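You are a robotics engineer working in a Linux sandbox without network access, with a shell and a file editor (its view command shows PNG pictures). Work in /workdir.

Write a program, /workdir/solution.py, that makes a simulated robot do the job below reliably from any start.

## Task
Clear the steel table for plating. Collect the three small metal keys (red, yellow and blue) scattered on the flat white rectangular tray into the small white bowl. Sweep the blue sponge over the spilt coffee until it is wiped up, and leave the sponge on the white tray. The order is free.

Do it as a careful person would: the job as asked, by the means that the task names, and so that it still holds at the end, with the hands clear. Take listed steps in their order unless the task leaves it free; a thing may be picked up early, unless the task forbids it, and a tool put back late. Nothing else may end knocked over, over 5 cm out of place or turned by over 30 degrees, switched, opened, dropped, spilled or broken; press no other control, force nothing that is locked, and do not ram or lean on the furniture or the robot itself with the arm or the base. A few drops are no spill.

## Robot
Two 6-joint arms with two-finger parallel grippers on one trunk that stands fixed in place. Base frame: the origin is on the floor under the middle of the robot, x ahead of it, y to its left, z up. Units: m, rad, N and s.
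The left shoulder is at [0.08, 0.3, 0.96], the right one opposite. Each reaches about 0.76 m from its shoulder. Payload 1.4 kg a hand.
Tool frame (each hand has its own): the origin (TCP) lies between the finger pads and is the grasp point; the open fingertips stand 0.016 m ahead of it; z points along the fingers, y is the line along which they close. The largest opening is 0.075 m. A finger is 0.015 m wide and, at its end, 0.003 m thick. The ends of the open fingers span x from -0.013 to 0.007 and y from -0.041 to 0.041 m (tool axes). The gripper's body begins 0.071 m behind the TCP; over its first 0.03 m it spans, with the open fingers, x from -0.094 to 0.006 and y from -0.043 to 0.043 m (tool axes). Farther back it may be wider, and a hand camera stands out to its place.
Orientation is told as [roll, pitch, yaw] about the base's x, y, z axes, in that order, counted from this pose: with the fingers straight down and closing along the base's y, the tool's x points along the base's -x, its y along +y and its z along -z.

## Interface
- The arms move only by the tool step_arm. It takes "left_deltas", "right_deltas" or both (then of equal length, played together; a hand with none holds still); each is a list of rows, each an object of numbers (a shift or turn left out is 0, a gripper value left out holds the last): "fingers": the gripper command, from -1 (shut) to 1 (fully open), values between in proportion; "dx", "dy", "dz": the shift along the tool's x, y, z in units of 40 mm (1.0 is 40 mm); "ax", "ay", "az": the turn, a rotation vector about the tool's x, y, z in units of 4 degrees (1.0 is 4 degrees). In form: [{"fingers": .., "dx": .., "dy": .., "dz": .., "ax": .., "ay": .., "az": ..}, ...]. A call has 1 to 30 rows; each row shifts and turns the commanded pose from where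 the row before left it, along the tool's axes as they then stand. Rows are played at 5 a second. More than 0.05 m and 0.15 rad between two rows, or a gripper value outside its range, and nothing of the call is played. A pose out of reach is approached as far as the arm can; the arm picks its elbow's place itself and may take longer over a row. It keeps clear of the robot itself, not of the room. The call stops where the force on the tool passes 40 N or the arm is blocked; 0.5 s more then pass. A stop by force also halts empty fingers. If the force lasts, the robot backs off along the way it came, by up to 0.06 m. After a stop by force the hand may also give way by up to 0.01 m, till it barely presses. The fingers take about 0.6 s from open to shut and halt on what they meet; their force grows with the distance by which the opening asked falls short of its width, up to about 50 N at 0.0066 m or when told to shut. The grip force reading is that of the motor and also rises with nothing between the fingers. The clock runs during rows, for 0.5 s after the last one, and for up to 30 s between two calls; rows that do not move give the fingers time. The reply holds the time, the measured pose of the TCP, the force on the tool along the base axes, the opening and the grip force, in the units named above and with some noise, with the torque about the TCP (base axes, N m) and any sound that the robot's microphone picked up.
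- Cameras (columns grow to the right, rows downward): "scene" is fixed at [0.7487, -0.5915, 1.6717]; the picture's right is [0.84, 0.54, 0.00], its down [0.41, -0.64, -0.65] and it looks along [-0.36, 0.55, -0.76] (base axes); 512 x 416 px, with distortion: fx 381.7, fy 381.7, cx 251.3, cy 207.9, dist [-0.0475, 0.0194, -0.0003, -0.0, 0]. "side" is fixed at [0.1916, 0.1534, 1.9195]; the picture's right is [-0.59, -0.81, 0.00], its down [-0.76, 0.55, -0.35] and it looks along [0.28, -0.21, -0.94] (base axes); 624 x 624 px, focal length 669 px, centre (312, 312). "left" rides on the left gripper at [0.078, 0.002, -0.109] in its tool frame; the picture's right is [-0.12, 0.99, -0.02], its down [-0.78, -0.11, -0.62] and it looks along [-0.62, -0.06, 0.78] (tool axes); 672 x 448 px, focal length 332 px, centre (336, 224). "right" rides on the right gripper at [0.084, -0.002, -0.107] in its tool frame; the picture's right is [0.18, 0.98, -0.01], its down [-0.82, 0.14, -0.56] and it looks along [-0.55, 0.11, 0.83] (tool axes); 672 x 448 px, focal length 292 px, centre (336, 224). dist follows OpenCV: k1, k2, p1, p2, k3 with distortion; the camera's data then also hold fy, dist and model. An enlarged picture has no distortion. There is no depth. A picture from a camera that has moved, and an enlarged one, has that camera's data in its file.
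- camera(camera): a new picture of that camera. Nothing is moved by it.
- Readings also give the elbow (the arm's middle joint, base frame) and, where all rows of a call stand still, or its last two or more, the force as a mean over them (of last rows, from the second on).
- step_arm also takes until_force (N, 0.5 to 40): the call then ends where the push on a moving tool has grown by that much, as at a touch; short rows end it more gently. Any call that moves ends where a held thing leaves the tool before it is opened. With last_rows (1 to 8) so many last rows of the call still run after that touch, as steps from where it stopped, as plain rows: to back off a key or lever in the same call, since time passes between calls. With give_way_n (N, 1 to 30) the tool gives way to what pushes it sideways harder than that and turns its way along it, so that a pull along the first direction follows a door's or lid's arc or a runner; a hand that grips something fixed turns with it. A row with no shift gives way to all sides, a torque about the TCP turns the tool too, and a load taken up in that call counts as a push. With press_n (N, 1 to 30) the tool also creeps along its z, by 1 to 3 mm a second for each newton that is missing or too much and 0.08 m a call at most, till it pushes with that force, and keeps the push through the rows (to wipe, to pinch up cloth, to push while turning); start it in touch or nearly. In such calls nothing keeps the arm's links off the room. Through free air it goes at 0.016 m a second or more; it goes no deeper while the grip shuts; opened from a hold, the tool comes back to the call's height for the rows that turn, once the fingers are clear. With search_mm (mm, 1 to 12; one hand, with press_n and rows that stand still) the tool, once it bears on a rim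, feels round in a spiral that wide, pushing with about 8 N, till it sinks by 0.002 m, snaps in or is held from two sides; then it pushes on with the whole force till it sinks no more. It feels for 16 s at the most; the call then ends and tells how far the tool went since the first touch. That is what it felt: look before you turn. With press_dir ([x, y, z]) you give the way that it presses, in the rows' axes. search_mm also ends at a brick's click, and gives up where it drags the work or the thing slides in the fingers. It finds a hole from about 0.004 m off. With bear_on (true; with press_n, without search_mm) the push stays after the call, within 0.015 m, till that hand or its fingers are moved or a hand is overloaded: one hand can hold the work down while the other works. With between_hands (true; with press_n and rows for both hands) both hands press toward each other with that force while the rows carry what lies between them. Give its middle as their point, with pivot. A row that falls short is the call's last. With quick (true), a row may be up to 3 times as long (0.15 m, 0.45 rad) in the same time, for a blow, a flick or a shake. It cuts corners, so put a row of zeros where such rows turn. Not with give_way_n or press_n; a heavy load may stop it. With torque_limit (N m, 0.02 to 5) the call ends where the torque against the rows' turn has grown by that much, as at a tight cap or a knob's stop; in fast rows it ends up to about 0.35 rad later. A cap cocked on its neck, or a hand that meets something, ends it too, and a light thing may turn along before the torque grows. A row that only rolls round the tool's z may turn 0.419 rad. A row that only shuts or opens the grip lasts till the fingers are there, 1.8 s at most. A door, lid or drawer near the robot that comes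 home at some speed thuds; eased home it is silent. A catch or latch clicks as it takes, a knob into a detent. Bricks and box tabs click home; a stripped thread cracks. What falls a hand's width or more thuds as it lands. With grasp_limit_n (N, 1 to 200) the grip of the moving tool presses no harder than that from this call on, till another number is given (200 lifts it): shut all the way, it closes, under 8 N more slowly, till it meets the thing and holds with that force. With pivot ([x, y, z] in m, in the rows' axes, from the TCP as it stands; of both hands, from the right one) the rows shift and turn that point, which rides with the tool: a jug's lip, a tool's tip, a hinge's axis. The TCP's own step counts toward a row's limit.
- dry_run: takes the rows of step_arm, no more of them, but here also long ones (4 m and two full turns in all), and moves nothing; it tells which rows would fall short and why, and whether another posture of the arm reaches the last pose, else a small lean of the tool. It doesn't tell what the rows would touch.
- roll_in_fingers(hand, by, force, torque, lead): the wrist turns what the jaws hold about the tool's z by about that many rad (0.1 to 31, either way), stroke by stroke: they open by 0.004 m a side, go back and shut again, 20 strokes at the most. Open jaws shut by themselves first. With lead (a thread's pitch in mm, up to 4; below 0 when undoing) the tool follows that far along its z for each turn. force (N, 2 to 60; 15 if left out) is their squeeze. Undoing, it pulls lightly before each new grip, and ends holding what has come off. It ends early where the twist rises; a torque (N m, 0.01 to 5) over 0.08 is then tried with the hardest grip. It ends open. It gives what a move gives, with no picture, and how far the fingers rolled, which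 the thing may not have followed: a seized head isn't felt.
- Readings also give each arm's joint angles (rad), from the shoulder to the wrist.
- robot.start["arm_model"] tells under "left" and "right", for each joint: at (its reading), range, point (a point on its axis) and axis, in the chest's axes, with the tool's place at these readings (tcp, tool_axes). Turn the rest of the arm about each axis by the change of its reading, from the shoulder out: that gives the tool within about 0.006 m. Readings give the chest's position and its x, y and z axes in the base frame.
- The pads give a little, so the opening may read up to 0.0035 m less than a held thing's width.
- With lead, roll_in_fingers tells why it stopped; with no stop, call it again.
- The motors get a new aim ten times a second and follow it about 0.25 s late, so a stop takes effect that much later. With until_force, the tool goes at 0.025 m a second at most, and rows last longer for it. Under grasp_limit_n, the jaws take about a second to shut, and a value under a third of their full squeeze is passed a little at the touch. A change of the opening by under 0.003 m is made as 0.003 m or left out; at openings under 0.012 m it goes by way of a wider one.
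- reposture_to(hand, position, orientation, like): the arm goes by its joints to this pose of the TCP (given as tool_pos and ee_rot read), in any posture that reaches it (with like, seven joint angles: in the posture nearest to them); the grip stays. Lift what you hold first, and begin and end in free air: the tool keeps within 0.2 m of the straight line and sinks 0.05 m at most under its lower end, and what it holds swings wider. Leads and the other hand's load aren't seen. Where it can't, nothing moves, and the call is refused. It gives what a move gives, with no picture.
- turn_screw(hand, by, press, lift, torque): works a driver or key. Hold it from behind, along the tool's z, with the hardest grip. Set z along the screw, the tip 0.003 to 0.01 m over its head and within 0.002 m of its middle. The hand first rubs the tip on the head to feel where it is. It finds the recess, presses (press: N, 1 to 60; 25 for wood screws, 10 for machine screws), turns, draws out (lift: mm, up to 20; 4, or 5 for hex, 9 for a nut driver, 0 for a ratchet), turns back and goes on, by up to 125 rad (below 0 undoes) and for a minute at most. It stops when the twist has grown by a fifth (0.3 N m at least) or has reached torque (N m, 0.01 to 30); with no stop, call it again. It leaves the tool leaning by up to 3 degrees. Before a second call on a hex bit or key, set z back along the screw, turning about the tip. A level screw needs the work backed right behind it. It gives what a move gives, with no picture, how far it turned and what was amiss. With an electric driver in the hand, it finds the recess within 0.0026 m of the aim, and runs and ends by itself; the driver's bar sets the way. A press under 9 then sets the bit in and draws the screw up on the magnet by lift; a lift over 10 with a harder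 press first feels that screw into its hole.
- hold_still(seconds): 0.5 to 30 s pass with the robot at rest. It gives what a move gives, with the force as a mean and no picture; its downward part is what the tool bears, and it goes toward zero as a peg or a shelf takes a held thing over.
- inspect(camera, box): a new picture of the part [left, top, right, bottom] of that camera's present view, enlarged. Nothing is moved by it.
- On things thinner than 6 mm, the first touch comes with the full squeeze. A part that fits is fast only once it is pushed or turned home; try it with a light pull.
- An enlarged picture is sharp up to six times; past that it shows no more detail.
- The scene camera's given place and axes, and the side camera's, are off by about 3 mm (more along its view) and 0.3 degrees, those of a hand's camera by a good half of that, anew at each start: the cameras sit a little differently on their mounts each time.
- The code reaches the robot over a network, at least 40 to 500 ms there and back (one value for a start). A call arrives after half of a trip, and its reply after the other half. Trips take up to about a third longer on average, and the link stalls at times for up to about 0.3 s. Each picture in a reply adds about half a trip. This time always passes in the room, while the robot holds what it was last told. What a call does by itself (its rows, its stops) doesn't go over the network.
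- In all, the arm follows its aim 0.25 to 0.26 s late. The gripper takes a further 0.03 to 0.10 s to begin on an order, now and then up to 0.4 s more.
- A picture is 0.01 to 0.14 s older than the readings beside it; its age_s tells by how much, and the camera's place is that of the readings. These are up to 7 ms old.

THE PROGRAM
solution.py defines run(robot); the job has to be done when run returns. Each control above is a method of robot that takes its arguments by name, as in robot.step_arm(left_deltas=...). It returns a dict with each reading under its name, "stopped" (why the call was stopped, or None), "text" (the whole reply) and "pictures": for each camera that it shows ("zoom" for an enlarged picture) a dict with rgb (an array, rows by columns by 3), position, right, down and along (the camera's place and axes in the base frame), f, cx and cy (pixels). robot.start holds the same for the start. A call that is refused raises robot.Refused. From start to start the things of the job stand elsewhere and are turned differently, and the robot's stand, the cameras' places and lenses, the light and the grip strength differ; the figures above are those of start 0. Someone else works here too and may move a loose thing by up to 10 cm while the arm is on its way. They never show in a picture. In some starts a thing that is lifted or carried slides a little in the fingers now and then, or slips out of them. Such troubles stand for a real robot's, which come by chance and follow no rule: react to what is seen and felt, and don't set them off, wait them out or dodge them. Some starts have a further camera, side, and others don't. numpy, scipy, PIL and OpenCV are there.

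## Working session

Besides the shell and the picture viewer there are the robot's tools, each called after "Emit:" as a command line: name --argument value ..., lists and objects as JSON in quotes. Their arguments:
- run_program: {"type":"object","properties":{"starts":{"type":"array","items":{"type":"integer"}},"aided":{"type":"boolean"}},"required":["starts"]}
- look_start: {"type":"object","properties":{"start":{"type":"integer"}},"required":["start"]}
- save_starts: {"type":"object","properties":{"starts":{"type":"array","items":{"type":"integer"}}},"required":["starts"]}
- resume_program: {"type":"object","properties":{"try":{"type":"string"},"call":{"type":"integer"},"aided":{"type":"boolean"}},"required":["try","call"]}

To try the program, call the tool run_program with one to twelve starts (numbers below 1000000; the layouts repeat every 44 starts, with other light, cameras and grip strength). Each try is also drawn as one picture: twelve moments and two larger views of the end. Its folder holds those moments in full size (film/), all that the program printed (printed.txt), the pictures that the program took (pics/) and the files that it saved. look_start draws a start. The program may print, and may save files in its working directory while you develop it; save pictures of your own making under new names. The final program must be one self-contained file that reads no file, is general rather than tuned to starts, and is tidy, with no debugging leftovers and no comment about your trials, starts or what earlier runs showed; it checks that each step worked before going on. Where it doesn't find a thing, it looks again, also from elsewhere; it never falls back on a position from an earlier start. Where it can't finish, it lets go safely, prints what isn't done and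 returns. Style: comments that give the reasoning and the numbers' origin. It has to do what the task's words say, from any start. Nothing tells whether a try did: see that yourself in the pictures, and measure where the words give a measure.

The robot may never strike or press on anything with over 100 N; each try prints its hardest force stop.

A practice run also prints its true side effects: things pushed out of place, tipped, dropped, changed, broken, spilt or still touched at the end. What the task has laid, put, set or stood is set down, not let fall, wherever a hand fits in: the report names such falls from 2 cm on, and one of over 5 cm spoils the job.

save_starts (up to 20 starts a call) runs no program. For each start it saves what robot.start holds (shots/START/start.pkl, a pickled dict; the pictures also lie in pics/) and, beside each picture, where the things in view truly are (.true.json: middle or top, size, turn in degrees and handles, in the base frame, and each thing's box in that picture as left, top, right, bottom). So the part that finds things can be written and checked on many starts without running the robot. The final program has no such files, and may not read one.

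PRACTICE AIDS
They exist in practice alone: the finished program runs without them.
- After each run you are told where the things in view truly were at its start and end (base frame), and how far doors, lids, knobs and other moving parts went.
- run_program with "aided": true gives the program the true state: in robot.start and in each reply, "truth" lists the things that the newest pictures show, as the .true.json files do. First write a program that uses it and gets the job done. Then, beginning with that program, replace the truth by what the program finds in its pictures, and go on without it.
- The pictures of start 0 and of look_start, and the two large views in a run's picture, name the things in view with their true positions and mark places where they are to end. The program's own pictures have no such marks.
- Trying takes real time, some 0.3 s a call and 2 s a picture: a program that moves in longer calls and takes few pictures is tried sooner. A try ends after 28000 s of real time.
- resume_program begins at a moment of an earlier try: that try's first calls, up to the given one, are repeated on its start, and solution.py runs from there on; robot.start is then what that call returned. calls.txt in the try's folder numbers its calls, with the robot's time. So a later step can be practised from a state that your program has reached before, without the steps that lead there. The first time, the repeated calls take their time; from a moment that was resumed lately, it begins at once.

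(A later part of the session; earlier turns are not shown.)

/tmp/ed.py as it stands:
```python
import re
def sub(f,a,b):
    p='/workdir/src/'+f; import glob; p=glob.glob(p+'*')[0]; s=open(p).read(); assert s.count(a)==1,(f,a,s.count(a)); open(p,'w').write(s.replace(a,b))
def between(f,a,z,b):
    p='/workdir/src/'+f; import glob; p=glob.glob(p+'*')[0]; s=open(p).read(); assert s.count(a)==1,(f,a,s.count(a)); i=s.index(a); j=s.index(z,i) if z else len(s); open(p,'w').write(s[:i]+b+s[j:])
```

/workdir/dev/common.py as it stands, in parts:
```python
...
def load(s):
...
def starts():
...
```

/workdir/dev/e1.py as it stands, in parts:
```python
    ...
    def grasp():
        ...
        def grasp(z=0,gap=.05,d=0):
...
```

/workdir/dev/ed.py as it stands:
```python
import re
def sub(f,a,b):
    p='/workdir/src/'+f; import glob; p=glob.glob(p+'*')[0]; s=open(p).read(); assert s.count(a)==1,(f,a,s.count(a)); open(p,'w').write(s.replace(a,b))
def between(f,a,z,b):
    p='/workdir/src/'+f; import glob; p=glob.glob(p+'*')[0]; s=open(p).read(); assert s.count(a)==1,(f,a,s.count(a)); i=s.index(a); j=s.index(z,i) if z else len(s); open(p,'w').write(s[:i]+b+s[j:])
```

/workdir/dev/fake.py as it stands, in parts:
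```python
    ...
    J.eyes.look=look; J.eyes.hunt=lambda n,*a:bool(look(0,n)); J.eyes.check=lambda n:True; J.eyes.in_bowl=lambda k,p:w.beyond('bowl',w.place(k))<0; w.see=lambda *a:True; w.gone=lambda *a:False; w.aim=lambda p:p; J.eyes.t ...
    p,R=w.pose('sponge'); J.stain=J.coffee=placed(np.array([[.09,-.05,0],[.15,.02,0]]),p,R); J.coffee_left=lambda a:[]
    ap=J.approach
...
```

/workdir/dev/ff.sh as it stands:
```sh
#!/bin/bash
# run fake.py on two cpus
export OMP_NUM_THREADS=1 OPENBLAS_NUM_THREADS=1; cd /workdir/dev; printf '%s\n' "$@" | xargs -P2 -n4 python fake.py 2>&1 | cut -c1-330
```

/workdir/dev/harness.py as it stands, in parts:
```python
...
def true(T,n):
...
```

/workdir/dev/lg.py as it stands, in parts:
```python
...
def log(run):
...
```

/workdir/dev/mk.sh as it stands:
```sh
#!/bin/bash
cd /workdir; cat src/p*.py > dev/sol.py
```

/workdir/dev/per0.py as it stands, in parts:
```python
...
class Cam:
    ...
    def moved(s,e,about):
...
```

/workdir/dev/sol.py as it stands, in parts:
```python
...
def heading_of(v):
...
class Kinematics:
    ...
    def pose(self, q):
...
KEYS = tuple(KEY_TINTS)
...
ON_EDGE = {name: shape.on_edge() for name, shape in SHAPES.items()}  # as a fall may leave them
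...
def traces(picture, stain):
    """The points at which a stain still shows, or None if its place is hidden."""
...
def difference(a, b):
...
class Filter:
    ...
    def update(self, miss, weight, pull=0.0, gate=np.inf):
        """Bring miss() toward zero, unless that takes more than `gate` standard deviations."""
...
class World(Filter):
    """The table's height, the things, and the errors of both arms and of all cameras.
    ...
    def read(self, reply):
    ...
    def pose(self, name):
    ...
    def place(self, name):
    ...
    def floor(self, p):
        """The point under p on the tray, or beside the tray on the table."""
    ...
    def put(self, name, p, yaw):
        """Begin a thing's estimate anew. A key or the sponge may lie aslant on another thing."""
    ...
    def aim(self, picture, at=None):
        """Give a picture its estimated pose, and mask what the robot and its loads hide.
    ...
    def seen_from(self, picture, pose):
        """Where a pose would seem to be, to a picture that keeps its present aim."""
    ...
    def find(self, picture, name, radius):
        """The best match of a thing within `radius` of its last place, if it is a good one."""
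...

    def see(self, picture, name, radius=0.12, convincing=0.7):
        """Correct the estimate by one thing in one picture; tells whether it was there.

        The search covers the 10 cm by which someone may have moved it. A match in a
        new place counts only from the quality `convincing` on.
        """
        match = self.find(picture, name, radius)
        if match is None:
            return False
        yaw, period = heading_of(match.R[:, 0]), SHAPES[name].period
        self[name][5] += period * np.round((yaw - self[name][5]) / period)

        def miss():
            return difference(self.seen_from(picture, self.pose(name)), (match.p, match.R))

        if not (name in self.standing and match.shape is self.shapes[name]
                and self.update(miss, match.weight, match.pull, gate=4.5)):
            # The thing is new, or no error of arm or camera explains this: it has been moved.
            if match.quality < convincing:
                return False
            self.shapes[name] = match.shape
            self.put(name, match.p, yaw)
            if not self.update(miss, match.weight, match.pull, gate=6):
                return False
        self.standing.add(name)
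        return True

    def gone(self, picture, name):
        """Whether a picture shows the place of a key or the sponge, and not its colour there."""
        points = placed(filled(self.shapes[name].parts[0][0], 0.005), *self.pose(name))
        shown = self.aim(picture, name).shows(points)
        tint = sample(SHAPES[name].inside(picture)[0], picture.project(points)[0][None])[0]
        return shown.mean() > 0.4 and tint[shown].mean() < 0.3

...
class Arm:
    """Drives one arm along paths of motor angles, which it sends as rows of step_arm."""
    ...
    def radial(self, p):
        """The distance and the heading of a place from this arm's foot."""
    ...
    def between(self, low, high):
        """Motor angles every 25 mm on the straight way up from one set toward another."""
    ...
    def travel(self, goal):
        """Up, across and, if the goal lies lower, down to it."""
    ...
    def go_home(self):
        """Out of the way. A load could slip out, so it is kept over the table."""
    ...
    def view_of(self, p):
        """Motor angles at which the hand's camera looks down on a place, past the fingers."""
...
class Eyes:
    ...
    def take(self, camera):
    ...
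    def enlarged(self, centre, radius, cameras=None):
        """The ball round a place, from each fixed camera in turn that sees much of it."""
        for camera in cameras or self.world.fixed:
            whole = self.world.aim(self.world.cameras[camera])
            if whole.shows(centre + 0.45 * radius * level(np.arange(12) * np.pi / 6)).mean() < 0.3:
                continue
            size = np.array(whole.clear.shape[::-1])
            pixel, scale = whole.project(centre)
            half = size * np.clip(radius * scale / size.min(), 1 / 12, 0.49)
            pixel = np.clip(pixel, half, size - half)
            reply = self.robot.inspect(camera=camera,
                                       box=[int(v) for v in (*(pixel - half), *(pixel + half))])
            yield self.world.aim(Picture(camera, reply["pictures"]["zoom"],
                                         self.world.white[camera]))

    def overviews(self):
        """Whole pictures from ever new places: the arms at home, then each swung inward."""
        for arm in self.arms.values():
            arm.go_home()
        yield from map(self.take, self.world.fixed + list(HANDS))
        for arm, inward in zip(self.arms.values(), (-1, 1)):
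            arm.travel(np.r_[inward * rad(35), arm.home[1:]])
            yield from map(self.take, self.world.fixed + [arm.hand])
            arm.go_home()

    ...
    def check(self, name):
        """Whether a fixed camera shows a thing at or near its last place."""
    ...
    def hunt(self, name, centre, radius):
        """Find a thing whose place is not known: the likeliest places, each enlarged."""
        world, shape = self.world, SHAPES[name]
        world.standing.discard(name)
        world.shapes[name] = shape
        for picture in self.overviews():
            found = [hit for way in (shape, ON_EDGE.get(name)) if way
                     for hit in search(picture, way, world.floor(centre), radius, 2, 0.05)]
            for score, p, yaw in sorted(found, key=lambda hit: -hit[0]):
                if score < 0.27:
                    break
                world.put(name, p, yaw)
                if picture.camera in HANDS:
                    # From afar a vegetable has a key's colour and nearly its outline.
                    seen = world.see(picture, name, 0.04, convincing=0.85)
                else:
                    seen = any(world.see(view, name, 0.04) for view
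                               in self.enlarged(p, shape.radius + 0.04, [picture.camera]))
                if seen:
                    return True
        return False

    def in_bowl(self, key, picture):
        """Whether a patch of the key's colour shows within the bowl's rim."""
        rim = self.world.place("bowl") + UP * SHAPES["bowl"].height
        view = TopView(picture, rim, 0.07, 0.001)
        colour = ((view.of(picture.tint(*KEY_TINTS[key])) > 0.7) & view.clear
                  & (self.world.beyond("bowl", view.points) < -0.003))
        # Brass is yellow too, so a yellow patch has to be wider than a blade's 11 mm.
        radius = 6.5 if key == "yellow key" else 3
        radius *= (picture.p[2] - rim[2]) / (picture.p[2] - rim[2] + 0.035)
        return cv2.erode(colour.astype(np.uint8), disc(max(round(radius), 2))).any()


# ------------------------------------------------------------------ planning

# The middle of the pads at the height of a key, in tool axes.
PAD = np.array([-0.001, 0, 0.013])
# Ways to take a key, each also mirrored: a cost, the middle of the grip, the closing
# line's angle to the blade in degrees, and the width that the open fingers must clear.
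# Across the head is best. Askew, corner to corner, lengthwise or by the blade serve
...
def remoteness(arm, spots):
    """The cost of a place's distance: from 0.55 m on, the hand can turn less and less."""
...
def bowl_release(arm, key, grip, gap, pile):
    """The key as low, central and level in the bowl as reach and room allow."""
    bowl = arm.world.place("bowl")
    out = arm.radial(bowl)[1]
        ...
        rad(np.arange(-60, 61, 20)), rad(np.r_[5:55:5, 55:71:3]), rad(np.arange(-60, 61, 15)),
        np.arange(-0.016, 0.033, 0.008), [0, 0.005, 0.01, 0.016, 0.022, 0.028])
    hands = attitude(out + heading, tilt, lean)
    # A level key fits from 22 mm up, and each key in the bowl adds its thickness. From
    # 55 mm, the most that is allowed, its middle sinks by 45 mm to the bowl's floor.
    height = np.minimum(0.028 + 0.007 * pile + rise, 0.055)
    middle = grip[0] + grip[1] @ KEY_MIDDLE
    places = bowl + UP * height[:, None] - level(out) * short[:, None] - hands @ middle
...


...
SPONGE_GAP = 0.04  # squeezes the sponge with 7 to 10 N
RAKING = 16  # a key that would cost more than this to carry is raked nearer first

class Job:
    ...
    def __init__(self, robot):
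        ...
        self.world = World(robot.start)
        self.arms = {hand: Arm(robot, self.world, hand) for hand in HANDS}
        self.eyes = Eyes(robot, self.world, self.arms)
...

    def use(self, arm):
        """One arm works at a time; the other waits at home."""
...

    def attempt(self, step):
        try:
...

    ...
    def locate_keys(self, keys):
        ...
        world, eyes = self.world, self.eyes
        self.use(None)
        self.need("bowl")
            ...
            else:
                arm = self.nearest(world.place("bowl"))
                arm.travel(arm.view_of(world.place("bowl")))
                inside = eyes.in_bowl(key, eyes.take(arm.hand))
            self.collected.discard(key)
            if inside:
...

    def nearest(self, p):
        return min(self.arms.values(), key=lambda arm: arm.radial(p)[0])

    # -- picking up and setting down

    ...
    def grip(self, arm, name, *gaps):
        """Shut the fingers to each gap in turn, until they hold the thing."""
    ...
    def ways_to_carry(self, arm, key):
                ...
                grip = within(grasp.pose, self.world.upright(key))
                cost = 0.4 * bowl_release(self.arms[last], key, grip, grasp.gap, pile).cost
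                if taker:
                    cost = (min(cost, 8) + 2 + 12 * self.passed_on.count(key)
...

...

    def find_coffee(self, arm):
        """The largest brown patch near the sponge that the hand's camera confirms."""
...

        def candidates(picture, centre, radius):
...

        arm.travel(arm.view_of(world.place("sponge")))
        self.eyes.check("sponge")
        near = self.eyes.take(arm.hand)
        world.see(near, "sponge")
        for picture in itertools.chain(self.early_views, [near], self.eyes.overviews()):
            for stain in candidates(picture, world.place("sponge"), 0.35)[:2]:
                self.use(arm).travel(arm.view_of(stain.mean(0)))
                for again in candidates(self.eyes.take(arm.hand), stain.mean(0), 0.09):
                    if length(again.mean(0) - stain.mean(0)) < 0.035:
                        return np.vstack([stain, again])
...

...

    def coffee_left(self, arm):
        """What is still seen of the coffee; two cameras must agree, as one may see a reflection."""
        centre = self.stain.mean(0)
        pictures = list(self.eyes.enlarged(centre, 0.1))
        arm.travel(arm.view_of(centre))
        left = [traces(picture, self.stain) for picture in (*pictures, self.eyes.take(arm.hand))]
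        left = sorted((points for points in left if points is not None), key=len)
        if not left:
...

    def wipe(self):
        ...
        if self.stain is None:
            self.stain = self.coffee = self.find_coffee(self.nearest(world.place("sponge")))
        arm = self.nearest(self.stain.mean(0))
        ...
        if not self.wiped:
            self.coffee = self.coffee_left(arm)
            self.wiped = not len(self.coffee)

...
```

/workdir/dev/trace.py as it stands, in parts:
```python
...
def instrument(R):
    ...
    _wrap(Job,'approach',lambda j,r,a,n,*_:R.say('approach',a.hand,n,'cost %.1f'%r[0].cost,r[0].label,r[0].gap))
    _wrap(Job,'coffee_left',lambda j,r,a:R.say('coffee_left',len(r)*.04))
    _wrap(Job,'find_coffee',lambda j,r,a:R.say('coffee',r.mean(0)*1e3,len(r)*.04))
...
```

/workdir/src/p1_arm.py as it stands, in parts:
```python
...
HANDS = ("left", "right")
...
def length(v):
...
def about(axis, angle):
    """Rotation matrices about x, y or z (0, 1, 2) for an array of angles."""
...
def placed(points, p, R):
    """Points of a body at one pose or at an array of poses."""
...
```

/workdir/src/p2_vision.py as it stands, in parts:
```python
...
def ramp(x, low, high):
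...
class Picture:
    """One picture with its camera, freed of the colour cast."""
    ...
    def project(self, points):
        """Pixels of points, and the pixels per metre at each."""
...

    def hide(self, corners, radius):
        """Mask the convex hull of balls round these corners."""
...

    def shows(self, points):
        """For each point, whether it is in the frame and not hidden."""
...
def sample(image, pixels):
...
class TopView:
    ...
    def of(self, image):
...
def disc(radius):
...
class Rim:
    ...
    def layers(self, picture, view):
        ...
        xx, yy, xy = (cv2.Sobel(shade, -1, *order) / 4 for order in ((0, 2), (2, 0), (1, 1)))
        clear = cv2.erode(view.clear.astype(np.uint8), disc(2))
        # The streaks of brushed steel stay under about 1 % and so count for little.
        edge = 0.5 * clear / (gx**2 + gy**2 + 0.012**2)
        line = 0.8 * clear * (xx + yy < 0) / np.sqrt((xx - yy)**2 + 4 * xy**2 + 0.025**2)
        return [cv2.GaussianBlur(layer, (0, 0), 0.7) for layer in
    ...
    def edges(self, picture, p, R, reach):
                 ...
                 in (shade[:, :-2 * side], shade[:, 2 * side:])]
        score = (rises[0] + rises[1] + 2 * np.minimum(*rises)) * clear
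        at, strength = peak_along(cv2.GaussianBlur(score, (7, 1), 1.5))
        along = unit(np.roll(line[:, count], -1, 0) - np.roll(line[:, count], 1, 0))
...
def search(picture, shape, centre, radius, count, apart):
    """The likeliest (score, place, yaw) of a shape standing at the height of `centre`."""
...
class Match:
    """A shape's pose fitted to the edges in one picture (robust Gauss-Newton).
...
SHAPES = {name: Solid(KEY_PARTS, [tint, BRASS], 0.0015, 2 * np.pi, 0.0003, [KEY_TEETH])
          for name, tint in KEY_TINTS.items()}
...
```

```bash
cd /workdir/dev; cat > /tmp/w1.py <<'EOF'
from lg import *
def stat(pic,n,p,a):
    P=placed(SHAPES[n].points,p,about(2,a)); sh=pic.shows(P)
    if sh.mean()<.6: return
    px=pic.project(P)[0][None]; v=sample(cv2.dilate(pic.value,disc(2)),px)[0][sh]; s=sample(pic.saturation,px)[0][sh]
    return np.percentile(v,20),np.percentile(s,80)*100
O={}
for s in starts():
    st,T=load(s); w=World(st)
    for c in w.fixed:
        pic=w.aim(w.cameras[c])
        for n in ('bowl','tray'):
            x=stat(pic,n,*true(T,n))
            if x: O.setdefault((c,n),[]).append((*x,s))
for f in sorted(glob.glob('../runs/01[348]*/log.pkl')):
    L=pickle.load(open(f,'rb')); g=lambda r:dict(r,pictures={c:dict(d,rgb=cv2.imdecode(d['rgb'],1)) for c,d in r['pictures'].items()})
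    w=World(g(L[0][2])); T={}
    for i,(nm,k,r) in enumerate(L):
        for t in r.get('truth',[]): T[t['name']]=t
        if nm=='step_arm': w.read(r)
        if i and r['pictures']:
            c=k['camera']; pic=w.aim(Picture(c,list(g(r)['pictures'].values())[0],w.white[c]))
            for n in ('bowl','tray'):
                x=stat(pic,n,*true(T,n))
                if x: O.setdefault((nm+(' hand' if c in HANDS else ''),n),[]).append((*x,int(f.split('start')[1].split('/')[0])*1000+i))
for k,v in O.items():
    v=np.array(v); print(k,len(v),'val',np.percentile(v[:,0],[0,2,10,50]),v[v[:,0].argsort()[:3],2].astype(int),'sat',np.percentile(v[:,1],[50,90,98,100]))
EOF
PYTHONPATH=.:$PYTHONPATH python /tmp/w1.py
```

```text
('scene', 'bowl') 191 val [139.0 154.9 183.3 212.3] [277 336 252] sat [3.3 5.1 6.3 7.1]
('scene', 'tray') 191 val [ 80.6 142.1 166.4 197.1] [277 226 336] sat [3.2 4.9 5.9 7.8]
('side', 'bowl') 191 val [159.0 182.5 194.1 221.0] [247 338 293] sat [3.7 5.7 6.9 7.4]
('side', 'tray') 191 val [157.2 178.4 191.7 212.7] [247  27  21] sat [2.0 3.5 4.8 5.3]
('camera', 'bowl') 181 val [164.5 168.8 181.2 207.7] [66128 66132 66124] sat [3.9 7.0 8.6 9.2]
('camera', 'tray') 168 val [139.0 144.4 164.3 190.8] [72144 72135 72005] sat [2.7 4.2 6.8 7.0]
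('inspect', 'tray') 284 val [ 80.8  88.0 114.1 170.2] [72034 70016 72007] sat [ 2.9  4.8  7.7 14.6]
('inspect', 'bowl') 244 val [ 89.8 106.6 125.8 179.6] [70061 53147 53136] sat [ 5.7 10.4 15.7 19.5]
('camera hand', 'bowl') 188 val [ 76.0  83.4 123.0 175.0] [70157 70091 70162] sat [ 4.9 10.1 31.1 51.1]
('camera hand', 'tray') 160 val [ 85.1  93.3 127.6 173.3] [115069  53041  66126] sat [ 5.6  8.5 19.6 56.1]
```

```bash
cd /workdir/dev; cat > /tmp/w2.py <<'EOF'
from t1 import *
import json
st,T=load(43); w=World(st)
def pic(f):
    d=json.load(open(f[:-4]+'.json')); d['rgb']=cv2.imread(f)[...,::-1].copy(); return Picture('scene',d,w.white['scene'])
P=pic('../runs/019_start43/pics/012_scene.png'); H=search(P,SHAPES['bowl'],true(T,'tray')[0],.45,4,.05)
print([(round(s,2),p*1e3) for s,p,a in H])
w.put('bowl',np.array([.75,.48,.88]),0)
for n in (13,34,38,48):
    m=w.find(pic('../runs/019_start43/pics/0%d_zoom.png'%n),'bowl',.04); print(m and (m.quality,m.p*1e3))
EOF
PYTHONPATH=.:$PYTHONPATH python /tmp/w2.py; for n in bowl tray sponge; do echo $n; for f in ../runs/01[2-8]*/trace.txt; do grep -B3 -m1 "hunt $n True" $f | grep find | tail -1 | awk '{printf "%s ",$5}'; done; echo; done
```

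```text
[(np.float64(0.47), array([672.0, 478.0, 885.0])), (np.float64(0.39), array([416.0, 400.0, 885.0])), (np.float64(0.37), array([ 734.0, -122.0,  885.0])), (np.float64(0.36), array([614.0, 488.0, 885.0]))]
(np.float64(0.711340206185567), array([748.1, 469.2, 879.7]))
(np.float64(0.6099290780141844), array([746.5, 468.6, 882.0]))
None
None
bowl
1.00 1.00 1.00 1.00 1.00 1.00 0.74 1.00 1.00 1.00 1.00 1.00 0.74 1.00 1.00 1.00 1.00 1.00 1.00 0.97 1.00 1.00 1.00 1.00 1.00 1.00 1.00 1.00 1.00 1.00 1.00 1.00 1.00 1.00 1.00 1.00 0.97 1.00 1.00 0.83 1.00 0.98 1.00 1.00 0.95 0.91 
tray
1.00 1.00 1.00 1.00 1.00 1.00 0.91 1.00 1.00 1.00 1.00 1.00 0.90 1.00 1.00 1.00 1.00 1.00 1.00 0.90 1.00 0.98 1.00 1.00 1.00 1.00 1.00 1.00 0.98 1.00 1.00 1.00 1.00 1.00 0.98 1.00 1.00 1.00 1.00 0.98 1.00 0.95 1.00 1.00 1.00 0.97 
sponge
0.86 1.00 0.81 0.80 0.92 1.00 1.00 0.87 0.91 0.81 0.81 1.00 1.00 1.00 0.89 0.96 1.00 1.00 0.80 0.90 0.98 1.00 1.00 1.00 1.00 0.97 0.99 1.00 1.00 1.00 1.00 1.00 1.00 1.00 1.00 1.00 1.00 1.00 0.98 0.90 1.00 0.88 0.93 1.00 1.00 1.00 
```

```bash
cd /workdir/dev; cat > /tmp/x.py <<'EOF'
from ed import *
sub('p2','''    def hide(self, corners, radius):''','''    def whiteness(self):
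        """From 0 to 1. White things, even in shade, keep a third of the full brightness."""
        return (ramp(self.value, 60, 100) * ramp(self.saturation, 0.35, 0.2)).astype(np.float32)

    def hide(self, corners, radius):''')
sub('p2','''        clear = cv2.erode(view.clear.astype(np.uint8), disc(2))
        # The streaks''','''        clear = cv2.erode(view.clear.astype(np.uint8), disc(2))
        white = clear * cv2.dilate(view.of(picture.whiteness()), disc(1))
        # The streaks''')
sub('p2','edge = 0.5 * clear /','edge = 0.5 * white /')
sub('p2','line = 0.8 * clear *','line = 0.8 * white *')
sub('p2','''        score = (rises[0] + rises[1] + 2 * np.minimum(*rises)) * clear
''','''        white = sample(picture.whiteness(), line)[:, side:-side]
        score = (rises[0] + rises[1] + 2 * np.minimum(*rises)) * clear * white
''')
EOF
PYTHONPATH=.:$PYTHONPATH python /tmp/x.py; ./mk.sh; PYTHONPATH=.:$PYTHONPATH python /tmp/w2.py
cat > rank.py <<'EOF'
# whole-picture search on all saved starts: rank of the true thing, and how well false hits match
from t1 import *
out=[]
for s in starts()[int(sys.argv[1])::2]:
    st,T=load(s); w=World(st); tray=true(T,'tray')[0]
    for c in w.fixed:
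        pic=w.aim(w.cameras[c]); mid=np.array([.35,0,.88])
        for n,cen,r in (('bowl',tray,.45),('tray',true(T,'blue key')[0],.15),('sponge',mid,.75))+((('blue key',mid,.7),) if c=='scene' else ()):
            p,a=true(T,n); vis=pic.shows(placed(SHAPES[n].points,p,about(2,a))).mean(); H=[]
            for sc,q,b in search(pic,SHAPES[n],np.r_[cen[:2],.88],r,4,.05):
                ok=length((q-p)[:2])<.025
                m=Match(pic,SHAPES[n],q,about(2,b),np.diag([.05,.05,.01,.003,.003,.5])**2)
                H.append((sc,ok,m.quality,q))
            out.append((s,c,n,vis,H))
pickle.dump(out,open('/tmp/rank%s.pkl'%sys.argv[1],'wb'))
EOF
cat > rank2.py <<'EOF'
from t1 import *
O=sum((pickle.load(open('/tmp/rank%d.pkl'%k,'rb')) for k in (0,1)),[])
for c in ('scene','side'):
  for n in ('bowl','tray','sponge','blue key'):
    X=[x for x in O if x[1]==c and x[2]==n]
    if not X: continue
    rk=[next((i for i,h in enumerate(x[4]) if h[1]),9) for x in X]
    ts=[x[4][r][0] for x,r in zip(X,rk) if r<9]; fs=[max(h[0] for h in x[4] if not h[1]) for x in X]
    print(c,n,'true',np.percentile(ts,[0,2,10,50])*100,'false',np.percentile(fs,[50,90,100])*100,'not first',[(x[0],r,round(float(x[3]),1)) for x,r in zip(X,rk) if r])
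    F=sorted([(round(float(h[2]),2),x[0],round(float(h[0]),2),tuple((h[3][:2]*100).astype(int).tolist())) for x in X for h in x[4] if not h[1] and h[0]>.27],reverse=True); print('    false matches',F[:5])
EOF
export OMP_NUM_THREADS=1 OPENBLAS_NUM_THREADS=1; nohup python rank.py 0 >/tmp/r0.txt 2>&1 & nohup python rank.py 1 > /tmp/r1.txt 2>&1 & wait; cat /tmp/r0.txt /tmp/r1.txt; python rank2.py
```

```text
[(np.float64(0.39), array([416.0, 398.0, 885.0])), (np.float64(0.37), array([ 734.0, -122.0,  885.0])), (np.float64(0.33), array([664.0, -66.0, 885.0])), (np.float64(0.3), array([366.0, 124.0, 885.0]))]
None
None
None
None
Still running in the background as job /tmp/bash_jobs.1000/d15cbc1cd09f (pid 10404).
```

```bash
tail -n +6 /tmp/bash_jobs.1000/d15cbc1cd09f/stdout | cut -c1-700
```

```text
scene bowl true [34.5 39.5 53.1 78.7] false [36.8 43.2 52.0] not first [(43, 1, 1.0), (311, 1, 0.8), (1, 2, 1.0)]
    false matches [(0.74, 338, 0.35, (35, -41)), (0.7, 339, 0.41, (29, -32)), (0.6, 330, 0.52, (47, -20)), (0.6, 290, 0.52, (48, -20)), (0.59, 319, 0.45, (20, 0))]
scene tray true [19.6 54.2 64.3 81.5] false [42.8 49.6 59.6] not first [(340, 1, 1.0)]
    false matches [(0.64, 238, 0.49, (28, 1)), (0.58, 17, 0.54, (50, -18)), (0.56, 357, 0.42, (47, -1)), (0.56, 346, 0.43, (54, -1)), (0.56, 276, 0.44, (54, -6))]
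scene sponge true [36.1 38.2 62.3 72.5] false [36.7 51.0 71.7] not first [(18, 1, 1.0), (21, 9, 1.0), (39, 1, 1.0), (244, 1, 1.0), (246, 9, 1.0), (360, 1, 1.0), (362, 1, 1.0), (3, 9, 1.0), (290, 9, 0.8), (304, 1, 1.0), (331, 1, 1.0), (335, 9, 0.8), (345, 1, 1.0)]
    false matches [(1.0, 362, 0.68, (47, 31)), (1.0, 345, 0.68, (48, 34)), (1.0, 336, 0.33, (53, 21)), (1.0, 320, 0.43, (46, 31)), (1.0, 246, 0.67, (48, 30))]
scene blue key true [32.9 40.4 45.3 56.7] false [24.5 30.1 43.3] not first []
    false matches [(0.45, 274, 0.38, (64, 44)), (0.43, 298, 0.33, (68, 45)), (0.43, 237, 0.29, (76, 37)), (0.43, 17, 0.29, (68, 37)), (0.38, 352, 0.27, (68, 39))]
side bowl true [28.1 38.5 47.8 67.2] false [33.9 39.6 44.2] not first [(223, 9, 1.0), (277, 1, 0.9), (288, 1, 1.0)]
    false matches [(0.66, 269, 0.29, (42, 33)), (0.64, 337, 0.35, (44, -37)), (0.62, 320, 0.29, (61, -45)), (0.6, 329, 0.27, (45, 31)), (0.6, 12, 0.39, (96, -7))]
side tray true [41.3 51.1 54.5 64.8] false [37.9 43.4 50.2] not first []
    false matches [(0.64, 256, 0.36, (44, -6)), (0.62, 87, 0.31, (48, -40)), (0.61, 34, 0.35, (45, -7)), (0.6, 278, 0.34, (50, -3)), (0.59, 361, 0.42, (57, -26))]
side sponge true [44.3 62.5 70.0 84.1] false [35.3 43.3 63.5] not first [(2, 9, 0.9), (299, 1, 0.4)]
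    false matches [(0.95, 279, 0.29, (58, 29)), (0.9, 256, 0.37, (47, 26)), (0.89, 14, 0.4, (43, 28)), (0.87, 331, 0.28, (55, 28)), (0.85, 357, 0.44, (43, 29))]
```

```bash
cd /workdir/dev; cat > /tmp/x.py <<'EOF'
from ed import *
import re,glob
# world.see gives the quality
between('p3','    def see(self, picture','    def gone(','''    def see(self, picture, name, radius=0.12):
        """Correct the estimate by one thing in one picture; gives the match's quality, or 0.

        The search covers the 10 cm by which someone may have moved the thing.
        """
        match = self.find(picture, name, radius)
        if match is None:
            return 0
        yaw, period = heading_of(match.R[:, 0]), SHAPES[name].period
        self[name][5] += period * np.round((yaw - self[name][5]) / period)

        def miss():
            return difference(self.seen_from(picture, self.pose(name)), (match.p, match.R))

        if not (name in self.standing and match.shape is self.shapes[name]
                and self.update(miss, match.weight, match.pull, gate=4.5)):
            # The thing is new, or no error of arm or camera explains this: it has been moved.
            # That takes a better match, the more so if it overrules a known place far away.
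            jump = name in self.standing and length((match.p - self.place(name))[:2]) > 0.025
            if match.quality < (0.8 if jump else 0.7):
                return 0
            self.shapes[name] = match.shape
            self.put(name, match.p, yaw)
            if not self.update(miss, match.weight, match.pull, gate=6):
                return 0
        self.standing.add(name)
        return match.quality

''')
# both arms
p=glob.glob('/workdir/src/p4*')[0]; open(p,'a').write('''

class Arms(dict):
    """The two arms, by hand."""

    def nearest(self, p):
        return min(self.values(), key=lambda arm: arm.radial(p)[0])

    def use(self, arm):
        """One arm works at a time, or none; the other waits at home."""
        for other in self.values():
            if other is not arm:
                other.go_home()
        return arm
''')
between('p7','    def use(self, arm):','    def attempt(','')
sub('p7','''    def nearest(self, p):
        return min(self.arms.values(), key=lambda arm: arm.radial(p)[0])

''','')
sub('p7','self.arms = {hand: Arm(robot, self.world, hand) for hand in HANDS}','self.arms = Arms({hand: Arm(robot, self.world, hand) for hand in HANDS})')
sub('p7','''                arm = self.nearest(world.place("bowl"))
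                arm.travel(arm.view_of(world.place("bowl")))
                inside = eyes.in_bowl(key, eyes.take(arm.hand))
''','''                inside = eyes.in_bowl(key, eyes.from_above(world.place("bowl")))
''')
sub('p7','def find_coffee(self, arm):','def find_coffee(self):')
sub('p7','''        arm.travel(arm.view_of(world.place("sponge")))
        self.eyes.check("sponge")
        near = self.eyes.take(arm.hand)
        world.see(near, "sponge")
''','''        near = self.eyes.from_above(world.place("sponge"))
        self.eyes.check("sponge")
        world.see(near, "sponge")
''')
sub('p7','''                self.use(arm).travel(arm.view_of(stain.mean(0)))
                for again in candidates(self.eyes.take(arm.hand), stain.mean(0), 0.09):
''','''                for again in candidates(self.eyes.from_above(stain.mean(0)), stain.mean(0), 0.09):
''')
sub('p7','self.find_coffee(self.nearest(world.place("sponge")))','self.find_coffee()')
sub('p7','def coffee_left(self, arm):','def coffee_left(self):')
sub('p7','''        pictures = list(self.eyes.enlarged(centre, 0.1))
        arm.travel(arm.view_of(centre))
        left = [traces(picture, self.stain) for picture in (*pictures, self.eyes.take(arm.hand))]
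''','''        pictures = [*self.eyes.enlarged(centre, 0.1), self.eyes.from_above(centre)]
        left = [traces(picture, self.stain) for picture in pictures]
''')
sub('p7','self.coffee_left(arm)','self.coffee_left()')
p=glob.glob('/workdir/src/p7*')[0]; s=open(p).read(); s=s.replace('self.use(','self.arms.use(').replace('self.nearest(','self.arms.nearest('); open(p,'w').write(s)
sub('p5','''    def overviews(self):
        """Whole pictures from ever new places: the arms at home, then each swung inward."""
        for arm in self.arms.values():
            arm.go_home()
''','''    def from_above(self, p):
        """A picture of a place from the nearer hand, which goes there for it."""
        arm = self.arms.use(self.arms.nearest(p))
        arm.travel(arm.view_of(p))
        return self.take(arm.hand)

    def overviews(self):
        """Whole pictures from ever new places: the arms at home, then each swung inward."""
        self.arms.use(None)
''')
between('p5','''        world.shapes[name] = shape
        for picture''','    def in_bowl(','''        for picture in self.overviews():
            found = [hit for way in (shape, ON_EDGE.get(name)) if way
                     for hit in search(picture, way, world.floor(centre), radius, 3, 0.05)]
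            for score, p, yaw in sorted(found, key=lambda hit: -hit[0])[:4]:
                if score < 0.27:
                    break
                world.shapes[name] = shape
                world.put(name, p, yaw)
                before = world.x.copy(), world.P.copy()
                if self.proves(name, picture):
                    return True
                world.standing.discard(name)
                world.x, world.P = before
        return False

    def proves(self, name, picture):
        """Whether what a whole picture suggests for a thing really is that thing."""
        world, radius = self.world, SHAPES[name].radius + 0.04
        if picture.camera in HANDS:
            # From afar a vegetable has a key's colour and nearly its outline.
            return world.see(picture, name, 0.04) > 0.85
        view = next(self.enlarged(world.place(name), radius, [picture.camera]), None)
        quality = world.see(view, name, 0.04) if view else 0
        if quality == 0 or quality > 0.95 or name in KEYS:
            return quality > 0
        # Other things may happen to fit a plain outline fairly well, but not from two sides.
        others = [camera for camera in world.fixed if camera != picture.camera]
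        if any(world.see(view, name, 0.02) for view
               in self.enlarged(world.place(name), radius, others)):
            return True
        quality = world.see(self.from_above(world.place(name)), name, 0.02)
        self.arms.use(None)
        return quality > 0

''')
sub('p5','for camera in cameras or self.world.fixed:','for camera in self.world.fixed if cameras is None else cameras:')
# far bowls
sub('p6','''        np.arange(-0.016, 0.033, 0.008), [0, 0.005, 0.01, 0.016, 0.022, 0.028])
''','''        np.arange(-0.016, 0.033, 0.008), [0, 0.005, 0.01, 0.016, 0.022, 0.027, 0.031, 0.035])
''')
between('p6','    # A level key fits from 22 mm up','    middle = grip[0]','''    # A level key fits from 22 mm up, and each key in the bowl adds its thickness. The first
    # comes to rest at 16 mm, so even from the greatest height it sinks by less than 5 cm.
    height = np.minimum(0.028 + 0.007 * pile + rise, 0.063 + 0.003 * pile)
''')
sub('p7','''                cost = 0.4 * bowl_release(self.arms[last], key, grip, grasp.gap, pile).cost
''','''                release = bowl_release(self.arms[last], key, grip, grasp.gap, pile)
                # What the bowl's distance costs anyway is no reason to handle the key more.
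                cost = 0.4 * (release.cost - remoteness(nearer, bowl))
''')
sub('p7','''        for last in {arm.hand, self.arms.nearest(bowl).hand}:
''','''        nearer = self.arms.nearest(bowl)
        for last in {arm.hand, nearer.hand if self.passed_on.count(key) < 2 else arm.hand}:
''')
sub('p7','RAKING = 16','RAKING = 13')
EOF
PYTHONPATH=.:$PYTHONPATH python /tmp/x.py; ./mk.sh; sed -i 's/J.coffee_left=lambda a:\[\]/J.coffee_left=lambda:[]/' fake.py; sed -i "s/lambda j,r,a:R.say('coffee/lambda j,r:R.say('coffee/" trace.py; awk 'length>100{print FILENAME": "FNR": "length}' sol.py; ./ff.sh 131 43 26 27 226 37 41 1
```

```text
226 Rr g19 c4.7 t40 >B 8,44,s18| Lb g4 c1.1 t43 >T 13| Rb g6 c3.4 t45 >B 8,45,s0| Ry RAKE 50 c6.7| Ry g9 c3.3 t43 >B 8,42,s17| Ls g c2.0 t45 >T 24| 234s+22
37 Rr g13 c3.8 t43 >B 0,44,s8| Ly g8 c2.0 t38 >T 22| Ry g6 c2.5 t45 >B 0,40,s0| Rb RAKE 50 c6.6| Rb g9 c2.6 t43 >B 8,42,s17| Ls g c0.6 t40 >T 23| 240s+24
41 Rb g7 c2.9 t40 >B 8,28,s20| Ly g0 c0.5 t35 >B 16,62,s23| Lr RAKE 80 c5.3| Rr g9 c3.7 t40 >B 0,42,s10| Ls g c0.4 t35 >T 27| 204s+14
1 Ry g1 c2.1 t30 >B 8,44,s25| Rb g5 c1.6 t40 >B 0,45,s10| Rr g13 c3.6 t43 >B 16,47,s13| Ls g c1.8 t43 >T 18| 190s+13
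131 Ry g10 c3.2 t43 >B 24,63,s25| Lb g4 c1.0 t40 >T 12| Rb g10 c3.0 t43 >B 16,66,s22| Rr RAKE 60 c8.1| Rr g12 c3.5 t40 >B 16,69,s24| Ls g c0.8 t45 >T 24| 244s+23
43 Ry g13 c4.2 t43 >B 16,50,s16| Lb g0 c0.8 t35 >T 23| Rb g9 c3.5 t43 >B 8,45,s21| Lr g6 c2.8 t45 >T 23| Rr g9 c2.8 t40 >B 0,58,s18| Ls g c0.4 t28 >T 25| 247s+31
26 Rb g1 c1.5 t45 >B 8,44,s16| Ry g5 c2.8 t45 >B 8,45,s19| Lr g2 c1.4 t43 >T 22| Rr g6 c1.5 t40 >B 8,58,s15| Ls g c1.7 t45 >T 22| 214s+12
27 Rr g13 c4.7 t45 >B 0,44,s0| Lb RAKE 10 c2.3| Rb g19 c8.7 t48 >B 8,35,s17| Ly RAKE 70 c4.8| Ry g9 c4.1 t45 >B 8,42,s5| Ls g c0.4 t35 >T 26| 239s+33
```

```bash
cd /workdir && wc -l src/*.py && cat src/p1_arm.py
```

```text
  139 src/p1_arm.py
  445 src/p2_vision.py
  290 src/p3_world.py
  201 src/p4_motion.py
  105 src/p5_eyes.py
  211 src/p6_plan.py
  451 src/p7_job.py
 1842 total
"""Clear the table: three keys into the bowl, the coffee wiped up, the sponge on the tray.

There is no depth camera and the soft arms don't know well where their hands are, so all
is found by fitting outlines of known size to the pictures (Solid, Rim, Match). The fits
feed one estimate of the things, the table and the robot's own errors (World). Grasps and
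releases are chosen among many poses for reach and room (Choice). Job takes the steps in
turn, checks each by the grip or a picture, and repeats what didn't work.
"""

import functools
import itertools

import cv2
import numpy as np
from scipy.spatial.transform import Rotation

UP = np.array([0.0, 0.0, 1.0])
HANDS = ("left", "right")
rad = np.radians


class Trouble(Exception):
    """A step did not work; the text says which."""


# ---------------------------------------------------------------- geometry

def unit(v):
    v = np.asarray(v, float)
    return v / np.maximum(np.linalg.norm(v, axis=-1, keepdims=True), 1e-12)


def length(v):
    return np.linalg.norm(v, axis=-1)


def wrap(angle, period=2 * np.pi):
    return (angle + period / 2) % period - period / 2


def turn(vector):
    return Rotation.from_rotvec(vector).as_matrix()


def turn_vector(matrix):
    return Rotation.from_matrix(matrix).as_rotvec()


def about(axis, angle):
    """Rotation matrices about x, y or z (0, 1, 2) for an array of angles."""
    angle = np.asarray(angle, float)
    i, j = (axis + 1) % 3, (axis + 2) % 3
    m = np.zeros(angle.shape + (3, 3))
    m[..., axis, axis] = 1
    m[..., i, i] = m[..., j, j] = np.cos(angle)
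    m[..., j, i] = np.sin(angle)
    m[..., i, j] = -np.sin(angle)
    return m


def level(angle):
    """Horizontal unit vectors at these headings."""
    return about(2, angle)[..., 0]


def heading_of(v):
    return np.arctan2(v[..., 1], v[..., 0])


def attitude(heading, tilt, lean=0.0):
    """Tool axes with the fingers tilted from straight down toward a heading.

    The closing line lies across the heading, and `lean` off the horizontal.
    """
    return about(2, heading) @ about(0, lean) @ about(1, np.pi - np.asarray(tilt))


def placed(points, p, R):
    """Points of a body at one pose or at an array of poses."""
    return np.asarray(p)[..., None, :] + points @ np.swapaxes(R, -1, -2)


def combinations(*values):
    return [a.ravel() for a in np.meshgrid(*values, indexing="ij")]


class Kinematics:
    """Closed-form model of one arm, with its lengths taken from arm_model.

    The arm is a vertical turning joint, three parallel pitch joints, a wrist
    yaw and a roll. Its angles are counted here from the upright, stretched arm.
    """

    def __init__(self, start, hand):
        model, chest = start["arm_model"][hand], np.array(start["chest position"])
        real = [i for i, (low, high) in enumerate(model["range"]) if high > low]
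        point, axis = np.array(model["point"])[real] + chest, np.array(model["axis"])[real]
        tcp, R = np.array(model["tcp"]) + chest, np.array(model["tool_axes"]).T
        z = R[:, 2]
        wrist = point[5] + z * ((point[4] - point[5]) @ z)
        self.foot = np.array([point[0, 0], point[0, 1], point[1, 2]])
        self.offset = length(point[1, :2] - point[0, :2])
        self.links = length(np.diff([point[1], point[2], point[3], wrist], axis=0))
        self.wrist = R.T @ (wrist - tcp)
        sense = np.sign([axis[0, 2], 1, 1, 1, axis[4] @ np.cross(axis[1], z), axis[5] @ z])
        ends = (np.array(model["range"])[real].T - np.array(model["at"])[real]) * sense
        ends += self.joints(tcp, R)
        self.low, self.high = ends.min(0) + 0.01, ends.max(0) - 0.01
        self.low[2] = 0.2  # the elbow stays bent, 3 mm short of the stretched arm

    def joints(self, p, R):
        """Joint angles for tool poses; too far a pose gives a straight elbow."""
        upper, fore, last = self.links
        w = p + R @ self.wrist - self.foot
        swing = heading_of(w)
        local = about(2, -swing) @ R
        pitch = np.arctan2(local[..., 0, 2], local[..., 2, 2]) % (2 * np.pi)
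        yaw = -np.arcsin(np.clip(local[..., 1, 2], -1, 1))
        roll = np.arctan2(local[..., 1, 0], local[..., 1, 1])
        out = length(w[..., :2]) - self.offset - last * np.sin(pitch)
        up = w[..., 2] - last * np.cos(pitch)
        span = np.hypot(out, up)
        elbow = np.arccos(np.clip((span**2 - upper**2 - fore**2) / (2 * upper * fore), -1, 1))
        shoulder = np.arctan2(out, up) - np.arctan2(fore * np.sin(elbow),
                                                    upper + fore * np.cos(elbow))
        return np.stack([swing, shoulder, elbow, pitch - shoulder - elbow, yaw, roll], -1)

    def chain(self, q):
        """The places of the shoulder, the elbow and the two joints of the wrist."""
        pitch = np.cumsum(q[..., :4] * [0, 1, 1, 1], -1)
        links = np.r_[0, self.links]
        out = self.offset + np.cumsum(np.sin(pitch) * links, -1)
        up = np.cumsum(np.cos(pitch) * links, -1)
        return self.foot + level(q[..., :1]) * out[..., None] + UP * up[..., None]

    def pose(self, q):
        R = (about(2, q[..., 0]) @ about(1, q[..., 1:4].sum(-1))
             @ about(0, q[..., 4]) @ about(2, q[..., 5]))
        return self.chain(q)[..., 3, :] - R @ self.wrist, R
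```

```bash
cd /workdir && ls src dev && cat dev/ff.sh dev/mk.sh dev/build.sh && cat src/p5*.py
```

```text
dev:
build.sh
common.py
draw.py
e1.py
e_common.py
ed.py
exp_grip.py
exp_noside.py
exp_rake.py
exp_slip.py
exp_wipe.py
explib.py
fake.py
ff.sh
fit0.pkl
fit0.py
fit1.py
g.py
harness.py
kin.py
lastpic.py
lg.py
mc.py
mk.sh
mv.py
per0.py
pv.py
rank.py
rank2.py
replay.py
sol.py
st.py
t1.py
t10.py
t11.py
t12.py
t13.py
t14.py
t15.py
t16.py
t17.py
t2.py
t3.py
t4.py
t5.py
t6.py
t8.py
t9.py
tr.sh
trace.py
verify.py

src:
p1_arm.py
p2_vision.py
p3_world.py
p4_motion.py
p5_eyes.py
p6_plan.py
p7_job.py
#!/bin/bash
# run fake.py on two cpus
export OMP_NUM_THREADS=1 OPENBLAS_NUM_THREADS=1; cd /workdir/dev; printf '%s\n' "$@" | xargs -P2 -n4 python fake.py 2>&1 | cut -c1-330
#!/bin/bash
cd /workdir; cat src/p*.py > dev/sol.py
#!/bin/bash
cd /workdir; dev/mk.sh; cat dev/sol.py dev/harness.py "$@" > solution.py
python -c "import runpy; runpy.run_path('solution.py')['instrument'](None); print('built')"; python -m pyflakes solution.py 2>/dev/null


# ------------------------------------------------------------------- looking

class Eyes:
    """Takes pictures and hands what they show to the world."""

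    def __init__(self, robot, world, arms):
        self.robot, self.world, self.arms = robot, world, arms

    def take(self, camera):
        data = self.robot.camera(camera=camera)["pictures"][camera]
        picture = Picture(camera, data, self.world.white[camera])
        if camera in HANDS and camera not in self.world.load:
            self.world.see_fingers(picture)
        return self.world.aim(picture)

    def enlarged(self, centre, radius, cameras=None):
        """The ball round a place, from each fixed camera in turn that sees much of it."""
        for camera in self.world.fixed if cameras is None else cameras:
            whole = self.world.aim(self.world.cameras[camera])
            if whole.shows(centre + 0.45 * radius * level(np.arange(12) * np.pi / 6)).mean() < 0.3:
                continue
            size = np.array(whole.clear.shape[::-1])
            pixel, scale = whole.project(centre)
            half = size * np.clip(radius * scale / size.min(), 1 / 12, 0.49)
            pixel = np.clip(pixel, half, size - half)
            reply = self.robot.inspect(camera=camera,
                                       box=[int(v) for v in (*(pixel - half), *(pixel + half))])
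            yield self.world.aim(Picture(camera, reply["pictures"]["zoom"],
                                         self.world.white[camera]))

    def from_above(self, p):
        """A picture of a place from the nearer hand, which goes there for it."""
        arm = self.arms.use(self.arms.nearest(p))
        arm.travel(arm.view_of(p))
        return self.take(arm.hand)

    def overviews(self):
        """Whole pictures from ever new places: the arms at home, then each swung inward."""
        self.arms.use(None)
        yield from map(self.take, self.world.fixed + list(HANDS))
        for arm, inward in zip(self.arms.values(), (-1, 1)):
            arm.travel(np.r_[inward * rad(35), arm.home[1:]])
            yield from map(self.take, self.world.fixed + [arm.hand])
            arm.go_home()

    def look(self, hand, *names):
        """Which of these things the hand's camera shows now."""
        picture = self.take(hand)
        return [name for name in names if self.world.see(picture, name)]

    def check(self, name):
        """Whether a fixed camera shows a thing at or near its last place."""
        pictures = self.enlarged(self.world.place(name), SHAPES[name].radius + 0.08)
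        return any(self.world.see(picture, name) for picture in pictures)

    def hunt(self, name, centre, radius):
        """Find a thing whose place is not known: the likeliest places, each enlarged."""
        world, shape = self.world, SHAPES[name]
        world.standing.discard(name)
        for picture in self.overviews():
            found = [hit for way in (shape, ON_EDGE.get(name)) if way
                     for hit in search(picture, way, world.floor(centre), radius, 3, 0.05)]
            for score, p, yaw in sorted(found, key=lambda hit: -hit[0])[:4]:
                if score < 0.27:
                    break
                world.shapes[name] = shape
                world.put(name, p, yaw)
                before = world.x.copy(), world.P.copy()
                if self.proves(name, picture):
                    return True
                world.standing.discard(name)
                world.x, world.P = before
        return False

    def proves(self, name, picture):
        """Whether what a whole picture suggests for a thing really is that thing."""
        world, radius = self.world, SHAPES[name].radius + 0.04
        if picture.camera in HANDS:
            # From afar a vegetable has a key's colour and nearly its outline.
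            return world.see(picture, name, 0.04) > 0.85
        view = next(self.enlarged(world.place(name), radius, [picture.camera]), None)
        quality = world.see(view, name, 0.04) if view else 0
        if quality == 0 or quality > 0.95 or name in KEYS:
            return quality > 0
        # Other things may happen to fit a plain outline fairly well, but not from two sides.
        others = [camera for camera in world.fixed if camera != picture.camera]
        if any(world.see(view, name, 0.02) for view
               in self.enlarged(world.place(name), radius, others)):
            return True
        quality = world.see(self.from_above(world.place(name)), name, 0.02)
        self.arms.use(None)
        return quality > 0

    def in_bowl(self, key, picture):
        """Whether a patch of the key's colour shows within the bowl's rim."""
        rim = self.world.place("bowl") + UP * SHAPES["bowl"].height
        view = TopView(picture, rim, 0.07, 0.001)
        colour = ((view.of(picture.tint(*KEY_TINTS[key])) > 0.7) & view.clear
                  & (self.world.beyond("bowl", view.points) < -0.003))
        # Brass is yellow too, so a yellow patch has to be wider than a blade's 11 mm.
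        radius = 6.5 if key == "yellow key" else 3
        radius *= (picture.p[2] - rim[2]) / (picture.p[2] - rim[2] + 0.035)
        return cv2.erode(colour.astype(np.uint8), disc(max(round(radius), 2))).any()
```

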